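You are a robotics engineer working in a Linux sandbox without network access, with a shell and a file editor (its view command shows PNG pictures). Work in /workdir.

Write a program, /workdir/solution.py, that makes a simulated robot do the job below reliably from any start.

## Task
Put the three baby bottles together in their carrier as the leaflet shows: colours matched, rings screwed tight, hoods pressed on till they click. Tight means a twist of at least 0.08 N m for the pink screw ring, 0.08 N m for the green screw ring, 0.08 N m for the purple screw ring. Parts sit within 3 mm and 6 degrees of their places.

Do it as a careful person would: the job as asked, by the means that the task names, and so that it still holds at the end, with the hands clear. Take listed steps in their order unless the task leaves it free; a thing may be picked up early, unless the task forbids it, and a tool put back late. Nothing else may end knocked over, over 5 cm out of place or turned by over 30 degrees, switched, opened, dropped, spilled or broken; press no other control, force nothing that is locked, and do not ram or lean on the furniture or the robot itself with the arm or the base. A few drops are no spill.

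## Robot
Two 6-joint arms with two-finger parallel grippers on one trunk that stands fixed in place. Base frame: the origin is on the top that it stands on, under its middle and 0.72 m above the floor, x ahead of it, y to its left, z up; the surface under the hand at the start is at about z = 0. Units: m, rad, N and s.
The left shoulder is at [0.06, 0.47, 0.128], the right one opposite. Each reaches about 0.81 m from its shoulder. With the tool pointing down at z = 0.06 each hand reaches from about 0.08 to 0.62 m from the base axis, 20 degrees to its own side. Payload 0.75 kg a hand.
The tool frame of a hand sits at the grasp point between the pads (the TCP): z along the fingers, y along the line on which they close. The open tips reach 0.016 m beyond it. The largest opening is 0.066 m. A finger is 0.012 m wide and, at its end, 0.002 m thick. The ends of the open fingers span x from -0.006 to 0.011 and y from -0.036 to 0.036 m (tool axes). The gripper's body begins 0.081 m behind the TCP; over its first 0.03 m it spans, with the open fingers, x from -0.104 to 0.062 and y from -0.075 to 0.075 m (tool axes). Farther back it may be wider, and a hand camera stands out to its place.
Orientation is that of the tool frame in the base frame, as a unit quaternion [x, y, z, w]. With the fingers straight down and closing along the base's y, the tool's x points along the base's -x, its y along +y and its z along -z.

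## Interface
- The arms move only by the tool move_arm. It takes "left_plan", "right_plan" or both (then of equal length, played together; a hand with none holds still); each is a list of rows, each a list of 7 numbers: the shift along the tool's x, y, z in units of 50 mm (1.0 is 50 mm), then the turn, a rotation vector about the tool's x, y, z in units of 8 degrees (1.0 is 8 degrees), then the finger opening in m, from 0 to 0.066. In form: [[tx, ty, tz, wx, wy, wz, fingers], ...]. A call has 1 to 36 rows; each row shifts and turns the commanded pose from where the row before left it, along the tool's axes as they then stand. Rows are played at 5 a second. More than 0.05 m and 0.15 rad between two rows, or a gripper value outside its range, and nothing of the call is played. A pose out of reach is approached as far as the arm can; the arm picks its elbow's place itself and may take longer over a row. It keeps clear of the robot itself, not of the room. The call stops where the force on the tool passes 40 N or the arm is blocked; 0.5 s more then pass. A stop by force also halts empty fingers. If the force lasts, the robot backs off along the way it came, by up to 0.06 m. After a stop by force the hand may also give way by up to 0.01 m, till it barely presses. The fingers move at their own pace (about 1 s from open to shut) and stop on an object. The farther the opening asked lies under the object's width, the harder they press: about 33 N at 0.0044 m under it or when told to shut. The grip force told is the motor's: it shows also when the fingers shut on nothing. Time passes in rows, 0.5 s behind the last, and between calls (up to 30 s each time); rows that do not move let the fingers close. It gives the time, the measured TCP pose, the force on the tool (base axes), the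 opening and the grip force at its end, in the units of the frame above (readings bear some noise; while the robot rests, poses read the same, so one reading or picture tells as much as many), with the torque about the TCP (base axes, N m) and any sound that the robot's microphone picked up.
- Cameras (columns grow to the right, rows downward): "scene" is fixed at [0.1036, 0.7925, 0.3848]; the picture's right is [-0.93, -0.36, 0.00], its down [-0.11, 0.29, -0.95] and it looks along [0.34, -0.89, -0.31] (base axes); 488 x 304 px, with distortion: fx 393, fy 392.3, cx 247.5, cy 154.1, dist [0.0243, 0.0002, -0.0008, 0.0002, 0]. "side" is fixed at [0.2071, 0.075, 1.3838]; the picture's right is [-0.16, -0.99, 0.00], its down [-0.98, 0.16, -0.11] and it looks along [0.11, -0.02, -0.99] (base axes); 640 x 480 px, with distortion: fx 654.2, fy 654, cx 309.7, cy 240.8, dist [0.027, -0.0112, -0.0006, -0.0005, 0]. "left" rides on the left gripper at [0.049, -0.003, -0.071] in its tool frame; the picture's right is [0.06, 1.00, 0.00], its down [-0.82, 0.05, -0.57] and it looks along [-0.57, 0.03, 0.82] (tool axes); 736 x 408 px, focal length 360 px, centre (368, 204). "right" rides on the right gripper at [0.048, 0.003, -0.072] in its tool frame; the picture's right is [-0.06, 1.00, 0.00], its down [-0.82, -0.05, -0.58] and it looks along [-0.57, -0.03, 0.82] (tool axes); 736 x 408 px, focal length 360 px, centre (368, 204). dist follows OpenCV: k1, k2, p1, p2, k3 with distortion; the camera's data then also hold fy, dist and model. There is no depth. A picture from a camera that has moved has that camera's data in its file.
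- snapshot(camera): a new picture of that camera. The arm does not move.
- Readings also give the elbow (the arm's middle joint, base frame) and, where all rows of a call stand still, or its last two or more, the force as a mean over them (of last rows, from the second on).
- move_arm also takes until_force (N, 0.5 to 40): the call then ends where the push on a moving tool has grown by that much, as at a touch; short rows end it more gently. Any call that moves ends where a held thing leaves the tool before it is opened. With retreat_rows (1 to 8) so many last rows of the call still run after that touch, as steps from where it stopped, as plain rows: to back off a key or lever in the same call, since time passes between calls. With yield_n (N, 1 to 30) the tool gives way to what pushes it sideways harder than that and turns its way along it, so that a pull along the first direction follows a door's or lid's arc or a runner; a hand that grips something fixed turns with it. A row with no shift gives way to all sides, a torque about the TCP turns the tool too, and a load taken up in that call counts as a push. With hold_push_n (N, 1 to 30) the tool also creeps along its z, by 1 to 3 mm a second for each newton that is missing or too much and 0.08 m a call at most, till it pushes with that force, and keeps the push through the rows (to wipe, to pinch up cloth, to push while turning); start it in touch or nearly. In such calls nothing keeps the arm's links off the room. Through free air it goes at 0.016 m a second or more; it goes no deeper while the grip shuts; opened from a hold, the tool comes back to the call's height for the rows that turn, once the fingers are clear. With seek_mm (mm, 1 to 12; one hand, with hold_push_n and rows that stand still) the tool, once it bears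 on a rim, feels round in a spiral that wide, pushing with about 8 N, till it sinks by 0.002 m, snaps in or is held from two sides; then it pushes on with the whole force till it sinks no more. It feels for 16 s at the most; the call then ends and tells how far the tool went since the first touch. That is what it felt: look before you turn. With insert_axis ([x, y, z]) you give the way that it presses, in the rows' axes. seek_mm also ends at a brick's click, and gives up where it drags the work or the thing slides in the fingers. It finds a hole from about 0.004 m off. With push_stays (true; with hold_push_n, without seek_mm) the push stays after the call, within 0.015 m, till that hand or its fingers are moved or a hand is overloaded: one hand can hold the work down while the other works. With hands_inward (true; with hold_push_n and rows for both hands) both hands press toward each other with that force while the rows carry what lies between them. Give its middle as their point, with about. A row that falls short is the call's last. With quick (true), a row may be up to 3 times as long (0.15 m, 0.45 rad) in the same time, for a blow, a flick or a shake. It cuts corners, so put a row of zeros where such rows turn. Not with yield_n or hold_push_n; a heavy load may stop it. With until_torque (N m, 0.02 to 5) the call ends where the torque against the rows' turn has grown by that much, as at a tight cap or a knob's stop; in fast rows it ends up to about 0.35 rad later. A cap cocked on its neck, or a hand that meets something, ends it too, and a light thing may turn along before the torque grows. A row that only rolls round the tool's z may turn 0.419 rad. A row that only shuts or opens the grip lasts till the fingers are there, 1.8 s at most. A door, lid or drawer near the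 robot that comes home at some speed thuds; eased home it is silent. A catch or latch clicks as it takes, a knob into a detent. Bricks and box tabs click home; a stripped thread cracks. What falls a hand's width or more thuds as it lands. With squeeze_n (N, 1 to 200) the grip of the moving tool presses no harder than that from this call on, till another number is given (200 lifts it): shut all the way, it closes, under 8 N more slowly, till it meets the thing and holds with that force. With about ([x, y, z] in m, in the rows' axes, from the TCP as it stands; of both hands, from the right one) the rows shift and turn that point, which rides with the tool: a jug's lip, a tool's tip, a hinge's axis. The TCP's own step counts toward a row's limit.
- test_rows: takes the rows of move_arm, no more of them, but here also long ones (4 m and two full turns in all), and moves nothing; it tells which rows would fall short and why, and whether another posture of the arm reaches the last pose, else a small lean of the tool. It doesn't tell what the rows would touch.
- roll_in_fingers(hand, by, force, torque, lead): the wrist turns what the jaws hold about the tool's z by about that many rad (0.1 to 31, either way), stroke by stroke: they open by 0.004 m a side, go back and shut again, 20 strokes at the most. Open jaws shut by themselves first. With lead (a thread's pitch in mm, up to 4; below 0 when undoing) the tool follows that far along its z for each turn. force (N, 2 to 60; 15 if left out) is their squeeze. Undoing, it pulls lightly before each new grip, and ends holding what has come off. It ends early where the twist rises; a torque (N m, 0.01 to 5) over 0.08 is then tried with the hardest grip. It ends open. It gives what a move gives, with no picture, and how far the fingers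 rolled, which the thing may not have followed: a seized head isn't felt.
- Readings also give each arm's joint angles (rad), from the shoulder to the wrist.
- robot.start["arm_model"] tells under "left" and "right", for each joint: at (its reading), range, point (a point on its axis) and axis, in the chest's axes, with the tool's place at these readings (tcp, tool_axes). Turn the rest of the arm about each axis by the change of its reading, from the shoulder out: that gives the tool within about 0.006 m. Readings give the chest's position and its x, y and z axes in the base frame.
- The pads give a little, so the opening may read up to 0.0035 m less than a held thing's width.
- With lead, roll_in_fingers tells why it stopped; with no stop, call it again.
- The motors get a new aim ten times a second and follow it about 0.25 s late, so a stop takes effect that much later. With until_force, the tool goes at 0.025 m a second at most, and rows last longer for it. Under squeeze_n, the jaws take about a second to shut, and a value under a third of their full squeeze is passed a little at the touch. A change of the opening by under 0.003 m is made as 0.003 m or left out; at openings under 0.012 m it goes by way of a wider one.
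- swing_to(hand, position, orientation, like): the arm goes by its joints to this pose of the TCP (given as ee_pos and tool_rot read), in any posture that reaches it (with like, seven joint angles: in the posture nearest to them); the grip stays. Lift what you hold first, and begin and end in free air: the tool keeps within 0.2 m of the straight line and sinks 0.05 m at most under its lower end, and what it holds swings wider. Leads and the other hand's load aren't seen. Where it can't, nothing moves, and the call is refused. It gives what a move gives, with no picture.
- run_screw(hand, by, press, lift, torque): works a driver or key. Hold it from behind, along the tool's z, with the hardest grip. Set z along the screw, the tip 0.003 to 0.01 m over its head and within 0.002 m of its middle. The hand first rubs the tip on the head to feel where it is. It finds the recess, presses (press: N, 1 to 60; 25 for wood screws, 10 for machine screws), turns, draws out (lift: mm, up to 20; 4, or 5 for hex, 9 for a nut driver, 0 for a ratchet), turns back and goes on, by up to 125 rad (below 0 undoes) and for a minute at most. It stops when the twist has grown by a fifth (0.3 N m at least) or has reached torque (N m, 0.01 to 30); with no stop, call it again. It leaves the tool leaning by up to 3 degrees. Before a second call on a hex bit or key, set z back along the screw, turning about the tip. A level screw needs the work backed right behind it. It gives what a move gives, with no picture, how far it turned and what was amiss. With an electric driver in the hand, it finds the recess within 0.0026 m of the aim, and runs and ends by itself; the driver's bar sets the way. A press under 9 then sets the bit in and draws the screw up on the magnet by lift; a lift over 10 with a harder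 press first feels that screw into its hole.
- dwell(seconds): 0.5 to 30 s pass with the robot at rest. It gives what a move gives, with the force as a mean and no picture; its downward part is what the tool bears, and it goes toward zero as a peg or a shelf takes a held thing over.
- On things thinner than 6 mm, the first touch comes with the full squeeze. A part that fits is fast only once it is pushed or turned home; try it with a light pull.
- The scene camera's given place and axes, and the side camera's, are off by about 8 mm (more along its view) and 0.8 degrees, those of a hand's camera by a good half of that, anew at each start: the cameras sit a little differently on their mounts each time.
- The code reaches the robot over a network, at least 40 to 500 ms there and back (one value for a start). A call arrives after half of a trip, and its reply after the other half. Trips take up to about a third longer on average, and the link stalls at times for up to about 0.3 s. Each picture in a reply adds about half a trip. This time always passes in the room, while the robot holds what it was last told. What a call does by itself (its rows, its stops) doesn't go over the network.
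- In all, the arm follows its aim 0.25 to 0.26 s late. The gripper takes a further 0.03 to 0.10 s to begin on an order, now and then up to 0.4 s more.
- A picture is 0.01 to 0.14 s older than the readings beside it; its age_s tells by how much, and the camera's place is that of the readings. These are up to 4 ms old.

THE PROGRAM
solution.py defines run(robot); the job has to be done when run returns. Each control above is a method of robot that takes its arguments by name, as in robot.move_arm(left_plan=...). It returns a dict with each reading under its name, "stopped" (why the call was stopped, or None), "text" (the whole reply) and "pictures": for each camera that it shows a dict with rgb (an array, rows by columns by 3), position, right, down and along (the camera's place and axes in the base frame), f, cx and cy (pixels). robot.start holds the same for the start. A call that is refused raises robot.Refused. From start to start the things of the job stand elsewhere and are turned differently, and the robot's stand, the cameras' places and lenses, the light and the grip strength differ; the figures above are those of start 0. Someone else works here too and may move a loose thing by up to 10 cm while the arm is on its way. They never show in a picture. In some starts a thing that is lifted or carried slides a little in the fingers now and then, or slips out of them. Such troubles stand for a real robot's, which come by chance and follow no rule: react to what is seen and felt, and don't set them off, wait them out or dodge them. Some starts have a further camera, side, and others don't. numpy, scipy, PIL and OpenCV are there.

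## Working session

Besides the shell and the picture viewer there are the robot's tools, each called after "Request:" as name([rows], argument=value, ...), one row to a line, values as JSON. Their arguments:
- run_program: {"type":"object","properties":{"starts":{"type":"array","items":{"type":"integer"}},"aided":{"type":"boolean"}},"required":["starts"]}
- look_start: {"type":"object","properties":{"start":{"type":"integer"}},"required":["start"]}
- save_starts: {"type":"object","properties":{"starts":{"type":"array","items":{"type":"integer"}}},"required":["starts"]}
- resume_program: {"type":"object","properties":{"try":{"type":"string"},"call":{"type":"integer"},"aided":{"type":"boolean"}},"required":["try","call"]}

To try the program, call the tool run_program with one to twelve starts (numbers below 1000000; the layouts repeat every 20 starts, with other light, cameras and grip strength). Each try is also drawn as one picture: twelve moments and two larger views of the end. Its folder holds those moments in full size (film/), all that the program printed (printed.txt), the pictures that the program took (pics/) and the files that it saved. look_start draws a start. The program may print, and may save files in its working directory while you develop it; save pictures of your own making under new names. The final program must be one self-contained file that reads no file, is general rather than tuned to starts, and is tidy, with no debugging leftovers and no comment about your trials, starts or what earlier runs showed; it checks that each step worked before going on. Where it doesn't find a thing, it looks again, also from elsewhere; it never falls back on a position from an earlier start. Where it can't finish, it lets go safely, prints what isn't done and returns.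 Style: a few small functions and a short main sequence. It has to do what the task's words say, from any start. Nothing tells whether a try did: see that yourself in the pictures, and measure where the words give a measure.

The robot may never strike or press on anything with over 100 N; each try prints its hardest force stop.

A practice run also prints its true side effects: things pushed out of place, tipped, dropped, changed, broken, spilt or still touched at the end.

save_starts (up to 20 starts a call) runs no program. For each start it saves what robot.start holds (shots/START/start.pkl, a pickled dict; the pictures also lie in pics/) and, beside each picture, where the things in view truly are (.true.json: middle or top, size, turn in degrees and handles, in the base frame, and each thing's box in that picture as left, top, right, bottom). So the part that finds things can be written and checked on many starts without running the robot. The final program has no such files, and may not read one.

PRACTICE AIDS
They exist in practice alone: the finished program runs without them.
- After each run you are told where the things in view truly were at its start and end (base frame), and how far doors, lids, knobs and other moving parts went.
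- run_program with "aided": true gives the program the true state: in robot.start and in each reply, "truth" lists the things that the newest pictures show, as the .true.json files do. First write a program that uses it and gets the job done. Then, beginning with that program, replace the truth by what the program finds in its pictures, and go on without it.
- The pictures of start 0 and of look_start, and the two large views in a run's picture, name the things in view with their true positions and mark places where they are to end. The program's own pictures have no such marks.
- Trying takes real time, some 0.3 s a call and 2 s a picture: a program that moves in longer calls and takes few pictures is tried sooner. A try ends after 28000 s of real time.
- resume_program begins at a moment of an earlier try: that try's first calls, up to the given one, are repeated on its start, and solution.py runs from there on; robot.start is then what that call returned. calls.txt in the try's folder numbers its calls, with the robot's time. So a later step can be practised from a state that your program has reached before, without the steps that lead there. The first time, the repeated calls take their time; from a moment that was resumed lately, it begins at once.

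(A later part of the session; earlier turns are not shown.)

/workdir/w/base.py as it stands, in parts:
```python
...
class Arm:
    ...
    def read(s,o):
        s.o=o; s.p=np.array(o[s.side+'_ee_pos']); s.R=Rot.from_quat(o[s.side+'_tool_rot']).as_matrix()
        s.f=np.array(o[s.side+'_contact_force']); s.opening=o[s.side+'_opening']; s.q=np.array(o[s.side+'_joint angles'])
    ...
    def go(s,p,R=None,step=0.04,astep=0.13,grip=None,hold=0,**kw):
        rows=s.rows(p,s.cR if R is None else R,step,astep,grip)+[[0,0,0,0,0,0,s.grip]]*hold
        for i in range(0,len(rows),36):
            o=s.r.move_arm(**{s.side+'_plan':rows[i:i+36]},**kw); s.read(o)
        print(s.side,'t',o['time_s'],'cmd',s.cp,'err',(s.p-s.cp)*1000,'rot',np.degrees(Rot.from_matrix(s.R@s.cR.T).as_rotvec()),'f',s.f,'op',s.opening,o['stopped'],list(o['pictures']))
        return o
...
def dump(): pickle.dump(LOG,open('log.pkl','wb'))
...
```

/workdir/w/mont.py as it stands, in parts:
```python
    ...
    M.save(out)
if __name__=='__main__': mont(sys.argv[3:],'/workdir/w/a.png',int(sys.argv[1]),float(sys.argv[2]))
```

View /workdir/w/a.png

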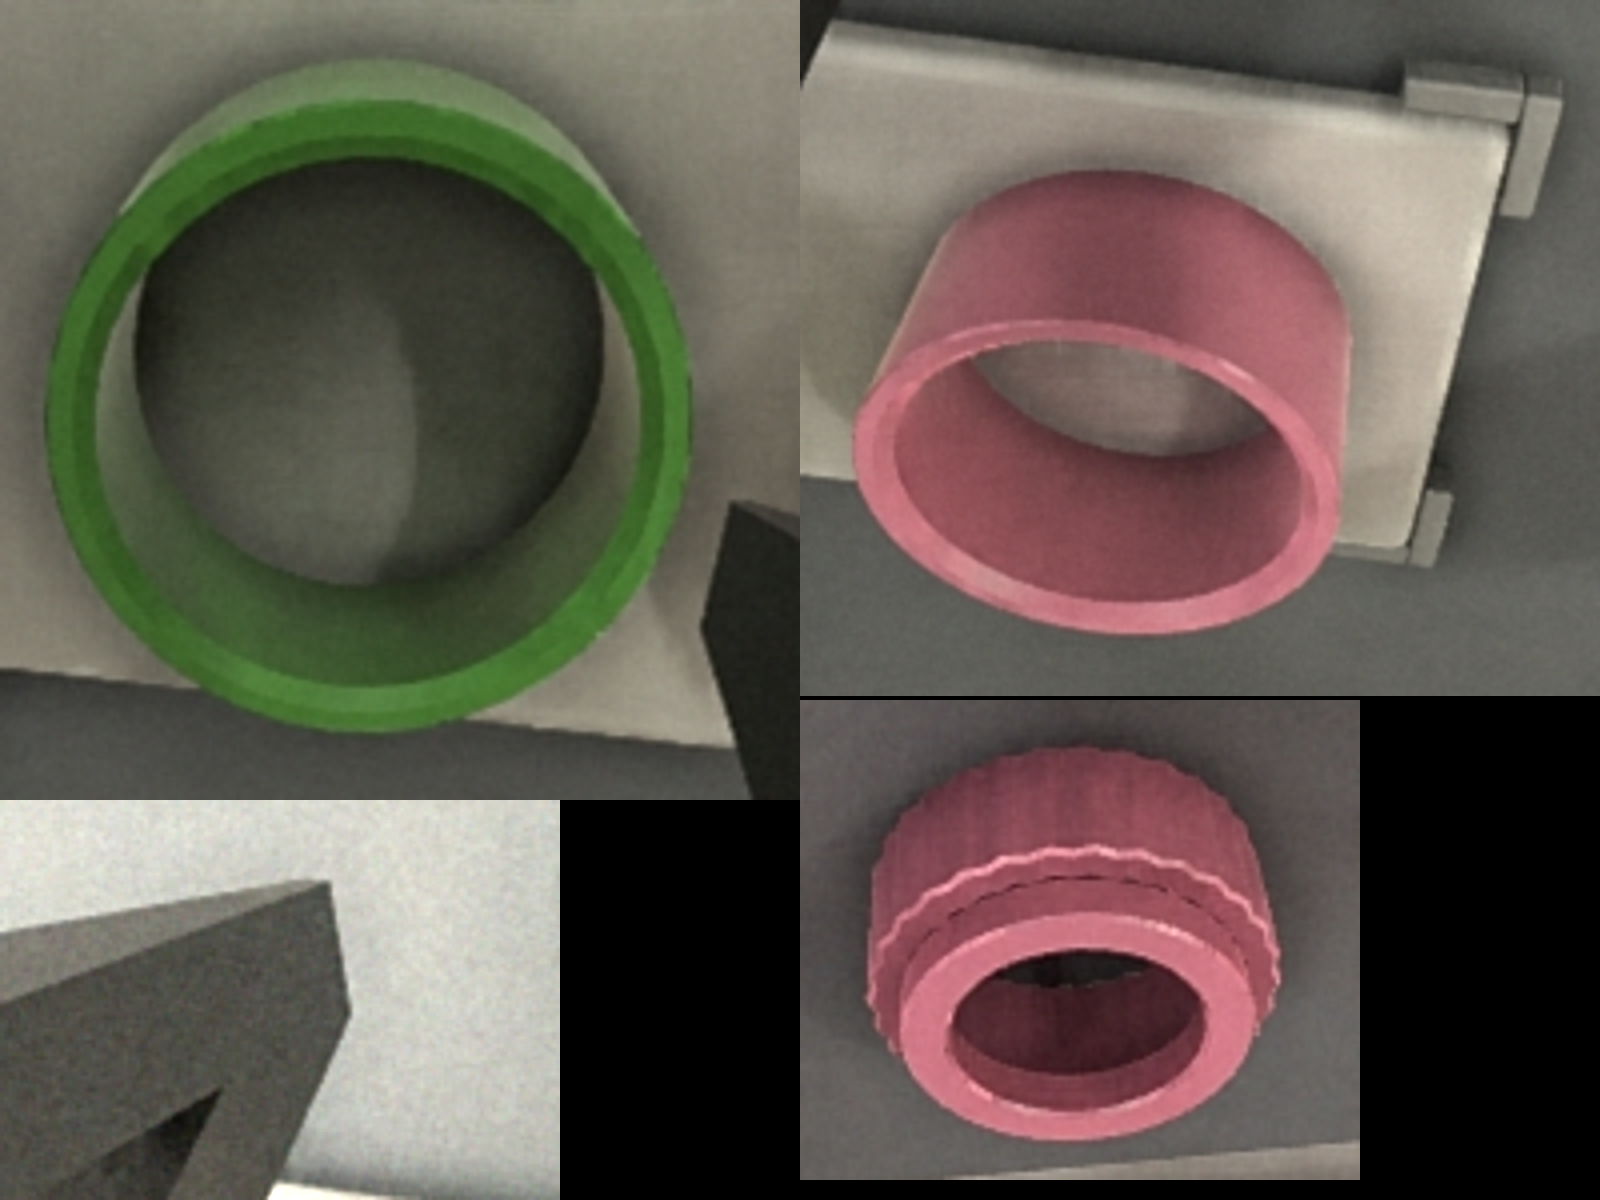

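```bash
cd /workdir; cat > w/vis0.py <<'E'
import numpy as np, cv2
from scipy.spatial.transform import Rotation as Rot
from scipy.optimize import least_squares
np.set_printoptions(precision=4, suppress=True, linewidth=200)
UP=np.array([0,0,1.])
def unit(v): return v/np.linalg.norm(v,axis=-1,keepdims=True)
def turn(v): return cv2.Rodrigues(np.asarray(v,float))[0]
def rotvec(R): return Rot.from_matrix(R).as_rotvec()
def frame(axis):
    x=unit(np.cross([0,1.,0] if abs(axis[1])<.9 else [1.,0,0],axis)); return np.column_stack([x,np.cross(axis,x),axis])
def ortho(M):
    u,_,v=np.linalg.svd(M); return u@v
HUES={'pink':348,'green':105,'purple':265,'blue':200,'amber':38}
class View:
    def __init__(s,pic):
        s.rgb=pic['rgb']; s.C=np.array(pic['position'],float); s.R=ortho(np.column_stack([pic['right'],pic['down'],pic['along']]))
        s.f,s.c=pic['f'],np.array([pic['cx']-.5,pic['cy']-.5])
        img=cv2.GaussianBlur(s.rgb.astype(np.float32),(0,0),0.7)
        px=img[::4,::4].reshape(-1,3); px=px[(px.mean(1)>60)&(px.max(1)<250)]
        grey=np.median(px/px.mean(1,keepdims=True),0)
        s.img=(img/grey).astype(np.float32)
        hsv=cv2.cvtColor(s.img,cv2.COLOR_RGB2HSV); s.hue=hsv[...,0]; s.sat=(hsv[...,1]*hsv[...,2]/(hsv[...,2]+15))
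        s.dark=(hsv[...,2]<55)&(s.sat<.25)
    def project(s,P):
        v=(P-s.C)@s.R; return v[...,:2]/v[...,2:]*s.f+s.c
    def ray(s,uv): 
        uv=np.asarray(uv,float); return unit(np.concatenate([(uv-s.c)/s.f,np.ones(uv.shape[:-1]+(1,))],-1)@s.R.T)
    def tint(s,colour):
        off=np.abs((s.hue-HUES[colour]+180)%360-180)
        return (np.clip((s.sat-.08)/.12,0,1)*np.clip((32-off)/10,0,1)).astype(np.float32)
def contour(profile,eye,step=0.003,creases=()):
    """profile (r,h) counter-clockwise (outside: going up). returns points, tangents, outward normals, tags(local)"""
    prof=np.asarray(profile,float); d=np.diff(prof,axis=0); nrm=unit(np.column_stack([d[:,1],-d[:,0]]))
    rho,az=np.hypot(eye[0],eye[1])+1e-9,np.arctan2(eye[1],eye[0])
    out=[]
    for i in range(len(prof)):
        r,h=prof[i]
        if 0<i<len(prof)-1 and r>0:
            n=max(12,int(2*np.pi*r/step)); a=(np.arange(n)+.5)*2*np.pi/n
            face=[nrm[k,0]*(rho*np.cos(a)-r)+nrm[k,1]*(eye[2]-h)>0 for k in (i-1,i)]
            convex=d[i-1,0]*d[i,1]-d[i-1,1]*d[i,0]>0
            sil=(face[0]!=face[1])&convex
            keep=sil|(face[0]&face[1]&(i in creases))
            m=unit(nrm[i-1]+nrm[i])
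            for aa,ss in zip(a[keep],sil[keep]): out.append((r,h,aa,0,0,1,m[0],m[1],i,0,ss))
        if i<len(prof)-1 and nrm[i,0]>1e-6:
            c=(nrm[i,0]*r+nrm[i,1]*(h-eye[2]))/(nrm[i,0]*rho)
            if abs(c)<1:
                n=max(1,int(np.hypot(*d[i])/step))
                for t in (np.arange(n)+.5)/n:
                    for sg in (1,-1): out.append((*(prof[i]+t*d[i]),sg*np.arccos(c),*unit(d[i]),0,*nrm[i],i,t,1))
    o=np.array(out); a=o[:,2]+az; e=np.column_stack([np.cos(a),np.sin(a),0*a]); t=np.column_stack([-np.sin(a),np.cos(a),0*a])
    return e*o[:,:1]+UP*o[:,1:2], e*o[:,3:4]+UP*o[:,4:5]+t*o[:,5:6], e*o[:,6:7]+UP*o[:,7:8], dict(e=e,i=o[:,8].astype(int),t=o[:,9],sil=o[:,10]>0)
def raster(profile):
    m=np.zeros((560,200),np.uint8); cv2.fillPoly(m,[np.round(np.array(profile)*4000*16+[0,40*16]).astype(np.int32)],1,shift=4)
    m=np.hstack([m[:,::-1],m]); m=cv2.erode(m,np.ones((3,3),np.uint8)); return m[:,200:]>0
def hidden(ras,P,eye):
    d=unit(eye-P); t=np.r_[np.arange(.001,.01,.001),np.arange(.01,.15,.002)]
    Q=P[:,None]+d[:,None]*t[:,None]
    r=np.clip(np.round(np.hypot(Q[...,0],Q[...,1])*4000),0,199).astype(int); h=np.clip(np.round(Q[...,2]*4000+40),0,559).astype(int)
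    return ras[h,r].any(1)
def sample(img,uv,n,offs):
    t=n[:,::-1]*[1,-1]; acc=0
    for k in (-1.5,0,1.5):
        p=(uv[:,None]+n[:,None]*offs[:,None]+k*t[:,None]).astype(np.float32)
        acc=acc+cv2.remap(img,p[...,0],p[...,1],cv2.INTER_LINEAR,borderMode=cv2.BORDER_REPLICATE)
    return acc/3
def peak(g,offs,w):
    k=np.clip(np.argmax(g*np.exp(-.5*(offs/w)**2),1),2,len(offs)-3); i=np.arange(len(g))
    for _ in range(2): k=np.clip(k+(g[i,k+1]>g[i,k])-1*(g[i,k-1]>g[i,k]),2,len(offs)-3)
    a,b,c=g[i,k-1],g[i,k],g[i,k+1]
    return offs[k]+(offs[1]-offs[0])*np.clip((a-c)/(2*np.minimum(a-2*b+c,-1e-6)),-1,1),b*((b>=a)&(b>=c))
def edges(view,uv,n,w,tint=None):
    offs=np.arange(-w-2,w+2.01,.5)
    if tint is not None:
        p=sample(tint,uv,n,offs); g=np.maximum(0,np.roll(p,3,1)-np.roll(p,-3,1)); g[:,:3]=g[:,-3:]=0
        d,s=peak(g,offs,w); return d,s>.3
    p=sample(view.img,uv,n,offs); g=np.linalg.norm(np.roll(p,1,1)-np.roll(p,-1,1),axis=2); g[:,:1]=g[:,-1:]=0
    d,s=peak(g,offs,w); return d,s>5
def img_normals(view,P,T,N):
    uv=view.project(P); t=unit(view.project(P+1e-4*T)-uv); n=t[:,::-1]*[1,-1]
    return uv,n*np.sign(((view.project(P+1e-4*N)-uv)*n).sum(1))[:,None]
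E
cat > w/pnp.py <<'E'
import sys,pickle; sys.path.insert(0,'/workdir/w')
from vis0 import *
def sock(ro,ri,h,ch): return [(ri,0),(ro,0),(ro,h),(ri+ch,h),(ri,h-ch),(ri,0),(ro,0)]
GEO=dict(ro=.0305,ri=.0265,h=.030,ch=.002,sp=.09)
FING=np.zeros((408,736),np.uint8)
cv2.fillPoly(FING,[np.array([[0,145],[285,90],[290,160],[170,408],[0,408]]),np.array([[736,145],[451,90],[446,160],[556,408],[736,408]])],1)
def obs(v,w,coarse,car,G=GEO):
    prof=sock(G['ro'],G['ri'],G['h'],G['ch']); ras=raster(prof); O=[]
    for k,col in ((1,'pink'),(0,'green'),(-1,'purple')):
        c=np.array([car[0],car[1]+k*G['sp'],.044-G['h']]); P,T,N,tag=contour(prof,v.C-c,creases=(2,4))
        keep=~hidden(ras,P,v.C-c)&(tag['i']!=5)
        if coarse: keep&=tag['sil']&(tag['i']<=2)
        uv,n=img_normals(v,P+c,T,N); keep&=(uv[:,0]>4)&(uv[:,0]<731)&(uv[:,1]>4)&(uv[:,1]<403)
        keep&=FING[np.clip(uv[:,1].astype(int),0,407),np.clip(uv[:,0].astype(int),0,735)]==0
        if keep.sum()<3: continue
        d,ok=edges(v,uv[keep],n[keep],w,v.tint(col) if coarse else None)
        O.append(np.column_stack([(P+c)[keep],uv[keep]+d[:,None]*n[keep],n[keep],tag['e'][keep],tag['i'][keep],tag['t'][keep],np.full(keep.sum(),k)])[ok])
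    return np.vstack(O)
def pnp(v,car,G=GEO):
    C0,R0=v.C.copy(),v.R.copy()
    m=sum(v.tint(c)*0 for c in ['pink']); sc=0
    for k,col in ((1,'pink'),(0,'green'),(-1,'purple')):
        a=np.arange(40)*np.pi/20; P=np.column_stack([car[0]+.0285*np.cos(a),car[1]+k*G['sp']+.0285*np.sin(a),.044+0*a])
        uv=np.round(v.project(P)).astype(int); t=np.pad(cv2.GaussianBlur(v.tint(col),(0,0),2),600)
        for u,w in np.clip(uv,-500,900): sc=sc+t[w+540:w+661,u+540:u+661]
    sc=cv2.GaussianBlur(sc,(0,0),2); dy,dx=np.array(np.unravel_index(sc.argmax(),sc.shape))-60
    mid=v.project(np.array([*car[:2],.04])); r0,r1=v.ray(mid+[dx,dy]),v.ray(mid); v.R=turn(np.cross(r0,r1))@v.R
    for w,coarse in ((16,1),(10,1),(5,1),(3,1),(2,0),(1.5,0),(1.5,0)):
        O=obs(v,w,coarse,car,G); C,R=v.C.copy(),v.R.copy()
        def res(x):
            v.C=C+x[:3]; v.R=turn(x[3:])@R
            return np.r_[((v.project(O[:,:3])-O[:,3:5])*O[:,5:7]).sum(1),(v.C-C0)*(100 if coarse else 1),x[3:]*10]
        r=least_squares(res,np.zeros(6),loss='cauchy',f_scale=w/4,x_scale=[.1]*3+[1]*3); e=res(r.x)[:-6]
    return O,e
if __name__=='__main__':
  for run in sys.argv[1:]:
    log=pickle.load(open(run+'/log.pkl','rb')); out=[]
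    for n,(tag,cam,o) in enumerate(log):
        if tag!='cal': continue
        v=View(o['pictures'][cam]); C0,R0=v.C.copy(),v.R.copy(); O,e=pnp(v,[.385,-.01])
        out.append(dict(cam=cam,C0=C0,R0=R0,C=v.C,R=v.R,O=O,e=e,f=v.f,o={k:x for k,x in o.items() if k!='pictures'}))
        if n%8==0: print(cam,len(O),'mad %.2f'%np.median(abs(e)),(v.C-C0)*1000,np.degrees(rotvec(v.R@R0.T)))
        if n==12:
            im=cv2.resize(v.rgb,None,fx=2,fy=2,interpolation=cv2.INTER_CUBIC)
            for p in v.project(O[:,:3]): cv2.circle(im,tuple(np.round(p*2+.5).astype(int)),1,(255,255,0),-1)
            cv2.imwrite('/workdir/w/a.png',im[...,::-1])
    pickle.dump(out,open(run+'/pnp.pkl','wb'))
E
time python3 w/pnp.py runs/003_start0
```

```text
left 473 mad 0.55 [-7.0842 17.1116 -3.4954] [-4.8266 -1.7093  2.3498]
left 366 mad 0.35 [-0.149  11.7777  3.3553] [-3.98    0.9378  2.5862]
left 419 mad 0.53 [ 0.5622 17.5433 15.3679] [-4.8678  4.1573  0.8108]
left 432 mad 0.50 [ 5.372  10.2973  7.0753] [-4.3169  2.2877  2.5455]
left 328 mad 0.42 [ 7.2344 14.994  12.6707] [-4.6119  3.2935  1.4813]
right 472 mad 0.63 [ 12.1304 -11.675   -4.5873] [ 1.6716  5.4611 -2.2365]
right 374 mad 0.56 [ 22.6856 -24.388   -4.1259] [ 3.9912  5.8765 -0.8159]
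right 437 mad 0.61 [-11.2366 -14.817   -8.1781] [ 2.2257 -0.1197 -1.9696]
right 441 mad 0.56 [ 18.8857 -10.7538  -3.1097] [ 2.5149  5.6767 -1.4272]
right 419 mad 0.44 [-14.9396 -14.5269 -14.1865] [ 2.4672  0.0831 -2.1474]
real	0m11.066s
user	0m10.751s
sys	0m0.432s
```

View /workdir/w/a.png

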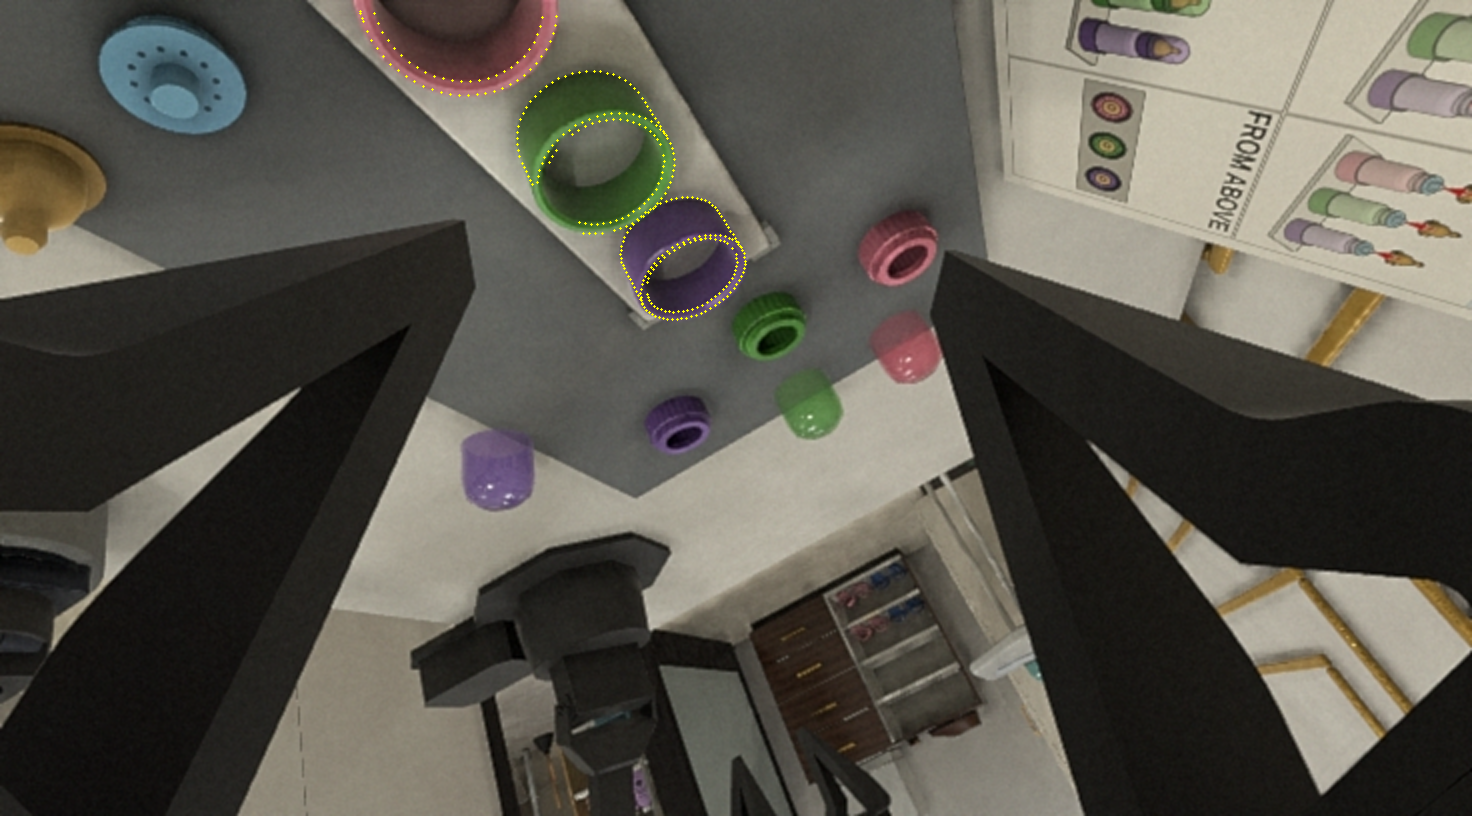

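```bash
cd /workdir; cat > w/geo.py <<'E'
import sys,pickle; sys.path.insert(0,'/workdir/w')
from pnp import *
run=sys.argv[1]
log=[x for x in pickle.load(open(run+'/log.pkl','rb')) if x[0]=='cal'][::2]
G=dict(GEO,sp=.08,ri=.0263)
names=['sp','ri','h','f','cx','cy','k1','bias']
for it in range(3):
    H=0;b=0;E=[]
    for tag,cam,o in log:
        v=View(o['pictures'][cam]); O,e=pnp(v,[.385,-.01],G); E.append(np.median(abs(e)))
        if E[-1]>0.7: continue
        C,R=v.C.copy(),v.R.copy(); i=O[:,10]; t=O[:,11]
        def res(x):
            g=x[6:]; P=O[:,:3].copy(); P[:,1]+=O[:,12]*g[0]; P+=O[:,7:10]*((i==4)*g[1])[:,None]; P[:,2]-=(i==1)*(1-t)*g[2]
            q=(P-C-x[:3])@(turn(x[3:6])@R); q=q[:,:2]/q[:,2:]; q=q*(1+g[6]*(q**2).sum(1,keepdims=True))
            return ((q*v.f*(1+g[3])+v.c+g[4:6]*1000-O[:,3:5])*O[:,5:7]).sum(1)+g[7]*1000*(i<3)
        x=np.zeros(14); r=res(x); J=np.column_stack([(res(x+1e-6*d)-r)/1e-6 for d in np.eye(14)]); w=1/(1+(r/.4)**2)
        A=J.T@(J*w[:,None]); g=J.T@(r*w); K=A[6:,:6]@np.linalg.inv(A[:6,:6]); H=H+A[6:,6:]-K@A[:6,6:]; b=b+g[6:]-K@g[:6]
    d=-np.linalg.solve(H,b); print('mad',np.median(E),np.max(E),dict(zip(names,np.round(d*1000,2).tolist())))
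    d=-np.linalg.solve(H[:3,:3],b[:3])
    for k in range(3): G[names[k]]+=d[k]*1.3
    print(G)
E
time python3 w/geo.py runs/003_start0
```

```text
mad 0.5857276085313521 0.8127635887357334 {'sp': 0.47, 'ri': -0.0, 'h': 0.06, 'f': -5.79, 'cx': -0.41, 'cy': -0.93, 'k1': -3.1, 'bias': 0.02}
{'ro': 0.0305, 'ri': np.float64(0.026283512898773353), 'h': np.float64(0.03000083293850325), 'ch': 0.002, 'sp': np.float64(0.08057307807566279)}
mad 0.5807525664467468 0.782410376589539 {'sp': 0.37, 'ri': -0.03, 'h': 0.03, 'f': -6.07, 'cx': 0.06, 'cy': -0.9, 'k1': -3.49, 'bias': 0.0}
{'ro': 0.0305, 'ri': np.float64(0.026252941982584512), 'h': np.float64(0.029968646484926562), 'ch': 0.002, 'sp': np.float64(0.08107193168054244)}
mad 0.556600696296155 0.82582842090542 {'sp': 0.35, 'ri': -0.03, 'h': 0.1, 'f': -6.51, 'cx': -0.18, 'cy': -1.21, 'k1': -4.99, 'bias': -0.01}
{'ro': 0.0305, 'ri': np.float64(0.026229855653178702), 'h': np.float64(0.030018784584634), 'ch': 0.002, 'sp': np.float64(0.08158850333172525)}
real	0m16.634s
user	0m16.516s
sys	0m0.352s
```

```bash
cd /workdir; cat > w/t.py <<'E'
import sys,pickle; sys.path.insert(0,'/workdir/w')
from pnp import *
log=[x for x in pickle.load(open('runs/003_start0/log.pkl','rb')) if x[0]=='cal'][::8]
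for sp in (.082,.084,.086,.088,.09):
  for h in (.026,.028,.03,.032):
    G=dict(GEO,sp=sp,h=h,ri=.0263); E=[]
    for tag,cam,o in log:
        v=View(o['pictures'][cam]); O,e=pnp(v,[.385,-.01],G); E.append(np.median(abs(e)))
    print(sp,h,np.round(np.median(E),3),end=' | ')
  print()
E
python3 w/t.py
```

```text
0.082 0.026 0.508 | 0.082 0.028 0.512 | 0.082 0.03 0.513 | 0.082 0.032 0.505 | 
0.084 0.026 0.376 | 0.084 0.028 0.457 | 0.084 0.03 0.489 | 0.084 0.032 0.473 | 
0.086 0.026 0.344 | 0.086 0.028 0.295 | 0.086 0.03 0.341 | 0.086 0.032 0.379 | 
0.088 0.026 0.43 | 0.088 0.028 0.381 | 0.088 0.03 0.368 | 0.088 0.032 0.379 | 
0.09 0.026 0.498 | 0.09 0.028 0.52 | 0.09 0.03 0.46 | 0.09 0.032 0.426 | 
```

```bash
cd /workdir; sed -i "s/G=dict(GEO,sp=.08,ri=.0263)/G=dict(GEO,sp=.086,ri=.0263,h=.028)/; s/range(3):\n    H/range(5):\n    H/" w/geo.py; sed -i 's/^for it in range(3)/for it in range(5)/' w/geo.py; python3 w/geo.py runs/003_start0; python3 w/geo.py runs/003_start1 | tail -2
```

```text
mad 0.29515393392242023 0.36981730276401903 {'sp': -0.22, 'ri': -0.25, 'h': -0.39, 'f': -2.29, 'cx': -0.29, 'cy': 0.16, 'k1': -0.25, 'bias': -0.06}
{'ro': 0.0305, 'ri': np.float64(0.026029454078428632), 'h': np.float64(0.027478194045139848), 'ch': 0.002, 'sp': np.float64(0.08591785537091925)}
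mad 0.2192075856208577 0.27196294473024646 {'sp': -0.33, 'ri': -0.14, 'h': -0.09, 'f': -2.56, 'cx': -0.39, 'cy': -0.01, 'k1': -0.72, 'bias': -0.11}
{'ro': 0.0305, 'ri': np.float64(0.02594647635182379), 'h': np.float64(0.027348862920353937), 'ch': 0.002, 'sp': np.float64(0.08584817666408265)}
mad 0.2164726915556703 0.26865724466826013 {'sp': -0.34, 'ri': -0.11, 'h': -0.02, 'f': -2.75, 'cx': -0.43, 'cy': -0.01, 'k1': -0.98, 'bias': -0.12}
{'ro': 0.0305, 'ri': np.float64(0.025920670286914305), 'h': np.float64(0.027310090693022673), 'ch': 0.002, 'sp': np.float64(0.0858103044358483)}
mad 0.2217406785411844 0.27037631024553965 {'sp': -0.33, 'ri': -0.09, 'h': -0.01, 'f': -2.69, 'cx': -0.44, 'cy': -0.0, 'k1': -1.04, 'bias': -0.13}
{'ro': 0.0305, 'ri': np.float64(0.025912188325674337), 'h': np.float64(0.02729344180170796), 'ch': 0.002, 'sp': np.float64(0.08579320052033104)}
mad 0.2159546099828381 0.27561332512773323 {'sp': -0.33, 'ri': -0.09, 'h': 0.0, 'f': -2.8, 'cx': -0.44, 'cy': 0.0, 'k1': -1.08, 'bias': -0.13}
{'ro': 0.0305, 'ri': np.float64(0.0259098834330281), 'h': np.float64(0.027288306315625174), 'ch': 0.002, 'sp': np.float64(0.08578643924734866)}
mad 0.20850723419888598 0.25007852532976205 {'sp': -0.29, 'ri': -0.08, 'h': 0.0, 'f': -2.1, 'cx': -0.27, 'cy': -0.03, 'k1': -0.99, 'bias': -0.12}
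{'ro': 0.0305, 'ri': np.float64(0.025903964579909497), 'h': np.float64(0.027278268962243037), 'ch': 0.002, 'sp': np.float64(0.08578002192421715)}
```

```bash
cd /workdir; sed -i "s/^GEO=.*/GEO=dict(ro=.0313,ri=.0266,h=.028,ch=.002,sp=.088)/" w/pnp.py; python3 w/pnp.py runs/003_start0 runs/003_start1 runs/003_start2 >/dev/null
cat > w/kin.py <<'E'
import sys,pickle; sys.path.insert(0,'/workdir/w')
from vis0 import *
SH={'left':np.array([0.06,0.47,0.1279]),'right':np.array([0.06,-0.47,0.1279])}
def rot(k,a):
    v=np.zeros(3); v[k]=a; return turn(v)
def fk(side,q,full=False,dl=np.zeros(5)):
    R=rot(2,q[0]); p=SH[side].copy(); ax=[UP,R[:,1]]; pt=[p,p]
    R=R@rot(1,q[1]); p=p+R@[.05955,dl[3],.3+dl[0]]; ax.append(R[:,1]); pt.append(p)
    R=R@rot(1,q[2]-np.pi/2); p=p+R@[.3+dl[1],dl[4],0]; ax.append(R[:,0]); pt.append(p)
    R=R@rot(0,q[3]); ax.append(R[:,1]); pt.append(p)
    R=R@rot(1,q[4]); ax.append(R[:,0]); pt.append(p)
    R=R@rot(0,q[5]); p=p+R@[.1997+dl[2],0,0]; R=R@rot(1,np.pi/2)
    return (p,R,np.array(ax),np.array(pt)) if full else (p,R)
def joints(side,o):
    q=np.delete(o[side+'_joint angles'],2); return q*([-1,1,1,-1,1,-1] if side=='left' else 1)
def ik(side,p,R,q):
    for _ in range(4):
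        p0,R0,ax,pt=fk(side,q,True); J=np.vstack([np.cross(ax,p0-pt).T,ax.T]); q=q+np.linalg.solve(J,np.r_[p-p0,rotvec(R@R0.T)])
    return q
if __name__=='__main__':
  D=pickle.load(open('runs/003_start0/pnp.pkl','rb'))
  for d in D[::8]:
    s=d['cam']; q=joints(s,d['o']); p,R=fk(s,q); Rr=Rot.from_quat(d['o'][s+'_tool_rot']).as_matrix()
    print(q,(p-d['o'][s+'_ee_pos'])*1000,np.degrees(rotvec(R@Rr.T)),Rr.T@(d['C0']-d['o'][s+'_ee_pos']),rotvec(Rr.T@d['R0']))
E
python3 w/kin.py
```

```text
Traceback (most recent call last):
  File "/workdir/w/kin.py", line 23, in <module>
    s=d['cam']; q=joints(s,d['o']); p,R=fk(s,q); Rr=Rot.from_quat(d['o'][s+'_tool_rot']).as_matrix()
                  ~~~~~~^^^^^^^^^^
  File "/workdir/w/kin.py", line 15, in joints
    q=np.delete(o[side+'_joint angles'],2); return q*([-1,1,1,-1,1,-1] if side=='left' else 1)
                ~^^^^^^^^^^^^^^^^^^^^^^
KeyError: 'left_joint angles'
```

```bash
cd /workdir; python3 - <<'E'
s=open('w/kin.py').read()
s=s[:s.index('def ik(')]+'''def ik(side,p,R):
    w=p-.1997*R[:,2]-SH[side]; r=np.hypot(w[0],w[1]); D=np.linalg.norm(w); a=np.hypot(.05955,.3); o=np.arctan2(.05955,.3)
    bend=np.arccos(np.clip((D*D-a*a-.09)/(.6*a),-1,1))
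    q0=np.arctan2(w[1],w[0]); q1=np.arctan2(r,w[2])-np.arctan2(.3*np.sin(bend),a+.3*np.cos(bend))-o; q2=bend+o
    M=(rot(2,q0)@rot(1,q1+q2-np.pi/2)).T@R@rot(1,-np.pi/2)
    return np.r_[q0,q1,q2,Rot.from_matrix(M).as_euler('XYX')]
def mount(start,side):
    pic=start['pictures'][side]; am=start['arm_model'][side]
    R=np.array(start['chest axes']).T@np.array(am['tool_axes']).T; p=np.array(start[side+'_ee_pos'])
    R=ortho(R); return R.T@(pic['position']-p), R.T@ortho(np.column_stack([pic['right'],pic['down'],pic['along']]))
if __name__=='__main__':
  for i in range(20):
    st=pickle.load(open(f'shots/{i}/start.pkl','rb'))
    for s in ('left','right')[:1+(i<3)]:
        am=st['arm_model'][s]; q=np.delete(am['at'],2)*([-1,1,1,-1,1,-1] if s=='left' else 1); p,R=fk(s,q); m=mount(st,s)
        print(i,s,(p-st[s+'_ee_pos'])*1000,np.round(np.degrees(rotvec(R@np.array(am['tool_axes']))),2),np.abs(ik(s,p,R)-q).max().round(5),m[0]*1000,np.round(np.degrees(rotvec(m[1])),1),st['pictures'][s]['f'],st['chest position'],am['point'][1])
'''
open('w/kin.py','w').write(s)
E
python3 w/kin.py
```

```text
0 left [ 0.085  -0.1908 -0.0648] [-0.    0.04 -0.05] 0.0 [ 49.1369  -4.1537 -71.3914] [-28.1 -26.5  83.6] 359.5 [0.0, -0.0001, 0.1279] [0.06, 0.47, 0.0]
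0 right [-0.3021 -0.223  -0.0633] [-0.    0.05  0.04] 0.0 [ 47.5994   2.9145 -71.8828] [-26.9 -28.5  90.2] 359.5 [0.0, -0.0001, 0.1279] [0.06, -0.47, 0.0]
1 left [ 0.1178 -0.0541 -0.2022] [-0.    0.05 -0.04] 0.0 [ 47.1737  -3.6236 -71.6237] [-28.1 -26.4  83.6] 359.5 [-0.0001, 0.0, 0.1281] [0.06, 0.47, 0.0]
1 right [-0.1193 -0.3016 -0.024 ] [-0.    0.04  0.05] 0.0 [ 47.6725   2.8147 -71.8281] [-26.9 -28.5  90.2] 359.5 [-0.0001, 0.0, 0.1281] [0.06, -0.47, 0.0]
2 left [-0.2031  0.3378 -0.1029] [ 0.    0.06 -0.04] 0.0 [ 47.0758  -1.5756 -71.8964] [-28.1 -26.4  83.7] 359.5 [-0.0, 0.0001, 0.1281] [0.06, 0.47, 0.0]
2 right [-0.0653  0.1854 -0.0566] [-0.    0.05  0.05] 0.0 [ 47.6128   2.8433 -71.8116] [-26.9 -28.5  90.2] 359.5 [-0.0, 0.0001, 0.1281] [0.06, -0.47, 0.0]
3 left [-0.0109  0.0001 -0.0861] [ 0.    0.05 -0.04] 0.0 [ 46.7913  -3.1967 -72.0166] [-28.1 -26.4  83.6] 359.5 [-0.0003, -0.0001, 0.1279] [0.06, 0.47, 0.0]
4 left [ 0.015  -0.1731 -0.1896] [ 0.01  0.05 -0.04] 0.0 [ 47.5738  -2.1545 -71.7336] [-27.9 -26.4  83.6] 359.5 [0.0001, 0.0001, 0.128] [0.06, 0.47, 0.0]
5 left [ 0.137   0.0149 -0.0613] [-0.    0.04 -0.04] 0.0 [ 47.752   -3.6229 -71.9919] [-28.1 -26.5  83.6] 359.5 [-0.0001, -0.0001, 0.128] [0.06, 0.47, 0.0]
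6 left [-0.2998 -0.006  -0.2301] [ 0.    0.05 -0.04] 0.0 [ 48.4345  -3.3852 -71.7987] [-28.  -26.5  83.6] 359.5 [-0.0, -0.0, 0.1281] [0.06, 0.47, 0.0]
7 left [-0.1531 -0.1779 -0.2233] [ 0.    0.04 -0.05] 0.0 [ 47.5159  -3.564  -71.754 ] [-28.  -26.5  83.6] 359.5 [0.0002, -0.0001, 0.1279] [0.06, 0.47, 0.0]
8 left [ 0.0959 -0.2444 -0.0964] [ 0.    0.04 -0.04] 0.0 [ 47.8567  -2.4584 -71.9152] [-28.1 -26.5  83.7] 359.5 [-0.0001, 0.0001, 0.1281] [0.06, 0.47, 0.0]
9 left [ 0.0751 -0.0324 -0.0506] [ 0.    0.05 -0.04] 0.0 [ 48.3985  -3.6874 -72.1356] [-28.1 -26.6  83.6] 359.5 [-0.0, 0.0, 0.1281] [0.06, 0.47, 0.0]
10 left [-0.2518  0.0121  0.0746] [-0.    0.04 -0.04] 0.0 [ 48.4875  -2.5374 -71.9798] [-28.1 -26.5  83.7] 359.5 [-0.0, 0.0001, 0.1281] [0.06, 0.47, 0.0]
11 left [ 0.0533 -0.3078  0.0327] [-0.    0.04 -0.04] 0.0 [ 48.2118  -3.7074 -72.1673] [-28.  -26.5  83.6] 359.5 [-0.0, -0.0001, 0.128] [0.06, 0.47, 0.0]
12 left [-0.1894 -0.125  -0.1427] [-0.    0.05 -0.05] 0.0 [ 47.9814  -3.6112 -71.6083] [-28.2 -26.4  83.6] 359.5 [0.0001, 0.0001, 0.1278] [0.06, 0.47, 0.0]
13 left [ 0.0713  0.0267 -0.0627] [ 0.01  0.05 -0.04] 0.0 [ 46.5281  -3.5352 -72.1064] [-28.  -26.4  83.7] 359.5 [0.0001, -0.0001, 0.1282] [0.06, 0.47, 0.0]
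14 left [-0.0863  0.031   0.0651] [-0.01  0.04 -0.04] 0.0 [ 47.0225  -3.8715 -72.3247] [-28.1 -26.5  83.6] 359.5 [0.0001, -0.0001, 0.1281] [0.06, 0.47, 0.0]
15 left [ 0.1161 -0.0136 -0.0858] [-0.    0.04 -0.04] 0.0 [ 47.6335  -3.6372 -72.0886] [-28.1 -26.4  83.6] 359.5 [-0.0001, 0.0, 0.128] [0.06, 0.47, 0.0]
16 left [-0.0219 -0.0665 -0.2277] [ 0.01  0.05 -0.04] 0.0 [ 47.5793  -3.7491 -71.1104] [-28.1 -26.5  83.6] 359.5 [0.0, -0.0, 0.128] [0.06, 0.47, 0.0]
17 left [ 0.1319 -0.1808 -0.0593] [ 0.    0.04 -0.05] 0.0 [ 46.7638  -3.6318 -72.0383] [-28.1 -26.5  83.6] 359.5 [-0.0001, -0.0001, 0.1279] [0.06, 0.47, 0.0]
18 left [-0.0564 -0.1648 -0.0785] [-0.    0.05 -0.04] 0.0 [ 47.0841  -1.6192 -71.8935] [-28.  -26.5  83.7] 359.5 [-0.0001, -0.0, 0.1281] [0.06, 0.47, 0.0]
19 left [-0.13   -0.1248 -0.0936] [-0.    0.04 -0.05] 0.0 [ 48.7665  -3.6162 -71.103 ] [-28.1 -26.5  83.6] 359.5 [0.0001, 0.0, 0.128] [0.06, 0.47, 0.0]
```

```bash
cd /workdir; cat > w/t.py <<'E'
import sys,re; sys.path.insert(0,'/workdir/w')
from kin import *
for run in ('runs/003_start0','runs/003_start1'):
  L=[l for l in open(run+'/printed.txt') if ' cmd ' in l]
  D=pickle.load(open(run+'/pnp.pkl','rb'))
  idx=list(range(10,50))+list(range(60,100))
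  st=pickle.load(open(f'shots/{run[-1]}/start.pkl','rb'))
  M={'left':[],'right':[]}
  for d,i in zip(D,idx):
    a=[np.array(x.split(),float) for x in re.findall(r'\[([^\]]*)\]',L[i])]
    p=a[0]+a[1]/1000; R=d['R0']@mount(st,d['cam'])[1].T
    M[d['cam']].append(R.T@(d['C0']-p)*1000)
  for s in M: print(s,np.mean(M[s],0),np.std(M[s],0))
E
python3 w/t.py
```

```text
left [ 48.2058  -3.7075 -70.9257] [0.6611 0.547  0.2648]
right [ 47.3549   2.8542 -71.8173] [0.1586 0.2403 0.1996]
left [ 46.8684  -3.115  -71.6368] [0.2611 0.4648 0.243 ]
right [ 47.3676   2.8961 -71.7421] [0.1775 0.2026 0.1374]
```

```bash
cd /workdir; cat > w/fitkin.py <<'E'
import sys,re; sys.path.insert(0,'/workdir/w')
from kin import *
def info(d):
    O=d['O']
    def res(x):
        q=(O[:,:3]-d['C']-x[:3])@(turn(x[3:])@d['R']); return ((q[:,:2]/q[:,2:]*d['f']+[367.5,203.5]-O[:,3:5])*O[:,5:7]).sum(1)
    r=res(np.zeros(6)); J=np.column_stack([(res(1e-6*e)-r)/1e-6 for e in np.eye(6)]); w=1/(1+(r/.4)**2)
    return np.linalg.cholesky(J.T@(J*w[:,None])/w.sum()).T
def grav(side,q):
    p,R,ax,pt=fk(side,q,True); m=[(1,(pt[1]+pt[2])/2,.8),(2,(pt[2]+pt[3])/2,.75),(5,p-.11*R[:,2],.8)]
    return np.array([sum(np.cross(c-pt[j],[0,0,-9.81*w])@ax[j] for k,c,w in m if k>=j) for j in range(6)])
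def load(run,side,use='cam'):
    D=pickle.load(open(run+'/pnp.pkl','rb')); st=pickle.load(open(f'shots/{run.split("start")[1]}/start.pkl','rb')); mp,mR=mount(st,side)
    L=[l for l in open(run+'/printed.txt') if ' cmd ' in l]; idx=list(range(10,50))+list(range(60,100)); out=[]; prev=None
    for d,i in zip(D,idx):
        if d['cam']!=side: continue
        a=[np.array(x.split(),float) for x in re.findall(r'\[([^\]]*)\]',L[i])]
        R=d['R0']@mR.T; p=d['C0']-R@mp if use=='cam' else a[0]+a[1]/1000
        d['q']=ik(side,p,R); d['g']=grav(side,d['q']); d['L']=info(d); d['dq']=d['q']-(prev if prev is not None else d['q']); prev=d['q']
        d['lag']=ik(side,a[0],turn(np.radians(a[2])).T@R)-d['q']
        if np.median(abs(d['e']))<.35 and len(d['O'])>200: out.append(d)
    return out,mp,mR
GROUPS=dict(off=6,mp=3,mR=3,scale=1,sag=6,back=6,base=5,dl=5,gain=6,s1=6,c1=6)
def fit(side,D,mp,mR,groups,show=True):
    def unpack(x):
        P={k:np.zeros(n) for k,n in GROUPS.items()}; i=0
        for g in groups: P[g]=x[i:i+GROUPS[g]]; i+=GROUPS[g]
        return P
    qm=np.mean([d['q'] for d in D],0)
    def diff(P,d):
        q=d['q']+P['off']+P['sag']*d['g']+P['back']*np.tanh(d['dq']/.02)+P['gain']*(d['q']-qm)+P['s1']*np.sin(d['q'])+P['c1']*np.cos(d['q'])
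        p,R=fk(side,q,dl=P['dl']); B=turn([*P['base'][3:],0]); p=B@(p-SH[side])+SH[side]+P['base'][:3]; R=B@R
        c=np.array([.385,-.01,.044]); C=c+(d['C']-c)*(1+P['scale'][0])
        return np.r_[p+R@(mp+P['mp'])-C,rotvec(R@turn(P['mR'])@mR@d['R'].T)]
    r=least_squares(lambda x:np.r_[np.concatenate([d['L']@diff(unpack(x),d) for d in D]),x*2],np.zeros(sum(GROUPS[g] for g in groups)),loss='soft_l1',f_scale=.5)
    P=unpack(r.x); E=np.array([diff(P,d) for d in D])
    print(side,len(D),groups[3:],'px %.2f'%np.sqrt(np.mean([np.sum((d['L']@e)**2) for d,e in zip(D,E)])),'mm',E[:,:3].std(0).round(4)*1000,'deg',np.degrees(E[:,3:].std(0)).round(2))
    if show: print('    ',{g:np.round(P[g]*(1000 if g in('mp','dl','scale','base') else 57.3),2).tolist() for g in groups})
    return P,E
if __name__=='__main__':
  for side in ('left','right'):
    D,mp,mR=load('runs/003_start0',side)
    b=['off','mp','mR','scale']
    for g in ([],['sag'],['back'],['base'],['dl'],['gain'],['sag','back','base','gain']): fit(side,D,mp,mR,b+g)
E
python3 w/fitkin.py
```

```text
left 40 ['scale'] px 0.86 mm [2.3 1.3 1.3] deg [0.19 0.44 0.16]
     {'off': [0.34, 0.3, -0.09, -2.02, -1.57, -1.29], 'mp': [-1.07, 2.67, -8.03], 'mR': [0.01, -0.29, -1.3], 'scale': [-12.81]}
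left 40 ['scale', 'sag'] px 0.45 mm [1.5 1.3 1.1] deg [0.2  0.29 0.1 ]
     {'off': [0.31, -0.96, 1.76, -2.03, -2.1, -1.28], 'mp': [-2.27, 2.46, -7.9], 'mR': [-0.13, 0.03, -1.29], 'scale': [-6.65], 'sag': [-0.0, 0.08, -0.26, 0.63, 0.03, 0.0]}
left 40 ['scale', 'back'] px 0.79 mm [2.  1.3 1.2] deg [0.2  0.39 0.14]
     {'off': [0.32, 0.13, 0.12, -2.01, -1.72, -1.31], 'mp': [-1.51, 2.2, -7.86], 'mR': [-0.11, -0.21, -1.32], 'scale': [-12.62], 'back': [-0.03, 0.04, -0.0, -0.06, 0.02, -0.02]}
left 40 ['scale', 'base'] px 0.20 mm [1.4 0.6 1.1] deg [0.13 0.29 0.1 ]
     {'off': [0.69, 0.3, 0.09, -1.98, -2.23, -1.14], 'mp': [-3.16, 3.61, -7.8], 'mR': [-0.03, 0.18, -1.15], 'scale': [-1.0], 'base': [-6.46, 2.44, 1.41, -4.02, 0.6]}
left 40 ['scale', 'dl'] px 0.28 mm [1.7 0.9 1.2] deg [0.14 0.29 0.09]
     {'off': [0.44, -0.31, 0.38, -1.92, -2.26, -1.19], 'mp': [-3.44, 3.25, -4.39], 'mR': [-0.04, 0.13, -1.2], 'scale': [-9.79], 'dl': [-4.14, -2.55, -4.39, -1.01, -1.01]}
left 40 ['scale', 'gain'] px 0.36 mm [1.6 1.3 1.6] deg [0.21 0.28 0.17]
     {'off': [0.35, -1.49, 1.38, -2.0, -1.99, -1.22], 'mp': [-1.85, 2.85, -6.66], 'mR': [-0.1, 0.03, -1.22], 'scale': [9.02], 'gain': [1.0, 0.97, 0.32, -0.21, 0.17, 0.03]}
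left 40 ['scale', 'sag', 'back', 'base', 'gain'] px 0.16 mm [1.5 0.6 1.1] deg [0.13 0.3  0.1 ]
     {'off': [0.68, 0.63, 0.07, -1.98, -2.28, -1.14], 'mp': [-2.94, 3.57, -6.57], 'mR': [-0.03, 0.21, -1.15], 'scale': [4.77], 'sag': [-0.0, -0.04, -0.03, -0.03, 0.48, -0.0], 'back': [0.01, 0.0, -0.0, 0.0, -0.0, -0.0], 'base': [-7.19, 3.95, 3.81, -5.04, -0.59], 'gain': [0.11, 0.44, 0.3, -0.21, 0.2, 0.04]}
right 40 ['scale'] px 0.42 mm [1.7 0.7 1.5] deg [0.19 0.31 0.07]
     {'off': [-1.19, -0.11, -0.11, 2.21, 1.47, 0.6], 'mp': [-1.2, 1.5, 4.78], 'mR': [-0.29, 0.02, 0.59], 'scale': [1.03]}
right 40 ['scale', 'sag'] px 0.40 mm [1.7 0.7 1.4] deg [0.19 0.32 0.07]
     {'off': [-1.18, 0.17, -0.43, 2.2, 1.55, 0.61], 'mp': [-1.06, 1.47, 3.98], 'mR': [-0.3, -0.03, 0.61], 'scale': [-0.13], 'sag': [0.0, -0.01, 0.05, -0.29, -0.14, 0.0]}
right 40 ['scale', 'back'] px 0.39 mm [1.7 0.7 1.4] deg [0.18 0.32 0.07]
     {'off': [-1.18, 0.06, -0.23, 2.2, 1.51, 0.6], 'mp': [-1.1, 1.47, 4.26], 'mR': [-0.3, -0.01, 0.6], 'scale': [-0.43], 'back': [-0.02, -0.01, -0.01, -0.0, -0.01, -0.01]}
right 40 ['scale', 'base'] px 0.19 mm [1.5 0.6 1. ] deg [0.13 0.31 0.07]
     {'off': [-0.71, 0.25, -0.09, 2.22, 1.51, 0.74], 'mp': [-1.07, 2.47, 4.6], 'mR': [-0.2, 0.01, 0.73], 'scale': [0.87], 'base': [4.73, -2.57, 1.24, 6.42, 2.75]}
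right 40 ['scale', 'dl'] px 0.38 mm [1.7 0.6 1.3] deg [0.14 0.31 0.07]
     {'off': [-1.07, 0.01, -0.15, 2.28, 1.5, 0.65], 'mp': [-0.98, 2.03, 2.4], 'mR': [-0.22, -0.01, 0.64], 'scale': [1.32], 'dl': [0.96, -0.03, 2.4, -0.82, -0.82]}
right 40 ['scale', 'gain'] px 0.38 mm [1.7 0.7 1.2] deg [0.16 0.31 0.1 ]
     {'off': [-1.14, 0.41, -0.32, 2.21, 1.35, 0.63], 'mp': [-1.5, 1.6, 4.23], 'mR': [-0.28, -0.02, 0.62], 'scale': [-9.34], 'gain': [-0.55, -0.45, -0.31, 0.0, -0.14, -0.01]}
right 40 ['scale', 'sag', 'back', 'base', 'gain'] px 0.18 mm [1.5 0.6 1. ] deg [0.13 0.31 0.07]
     {'off': [-0.7, -0.22, 0.41, 2.23, 1.49, 0.74], 'mp': [-1.05, 2.42, 4.89], 'mR': [-0.21, 0.01, 0.73], 'scale': [1.39], 'sag': [-0.0, 0.06, -0.12, -0.37, 0.2, -0.0], 'back': [-0.0, -0.01, -0.01, 0.0, -0.02, -0.01], 'base': [4.94, -2.47, 1.36, 5.55, 3.34], 'gain': [0.05, -0.24, 0.02, -0.28, 0.02, -0.01]}
```

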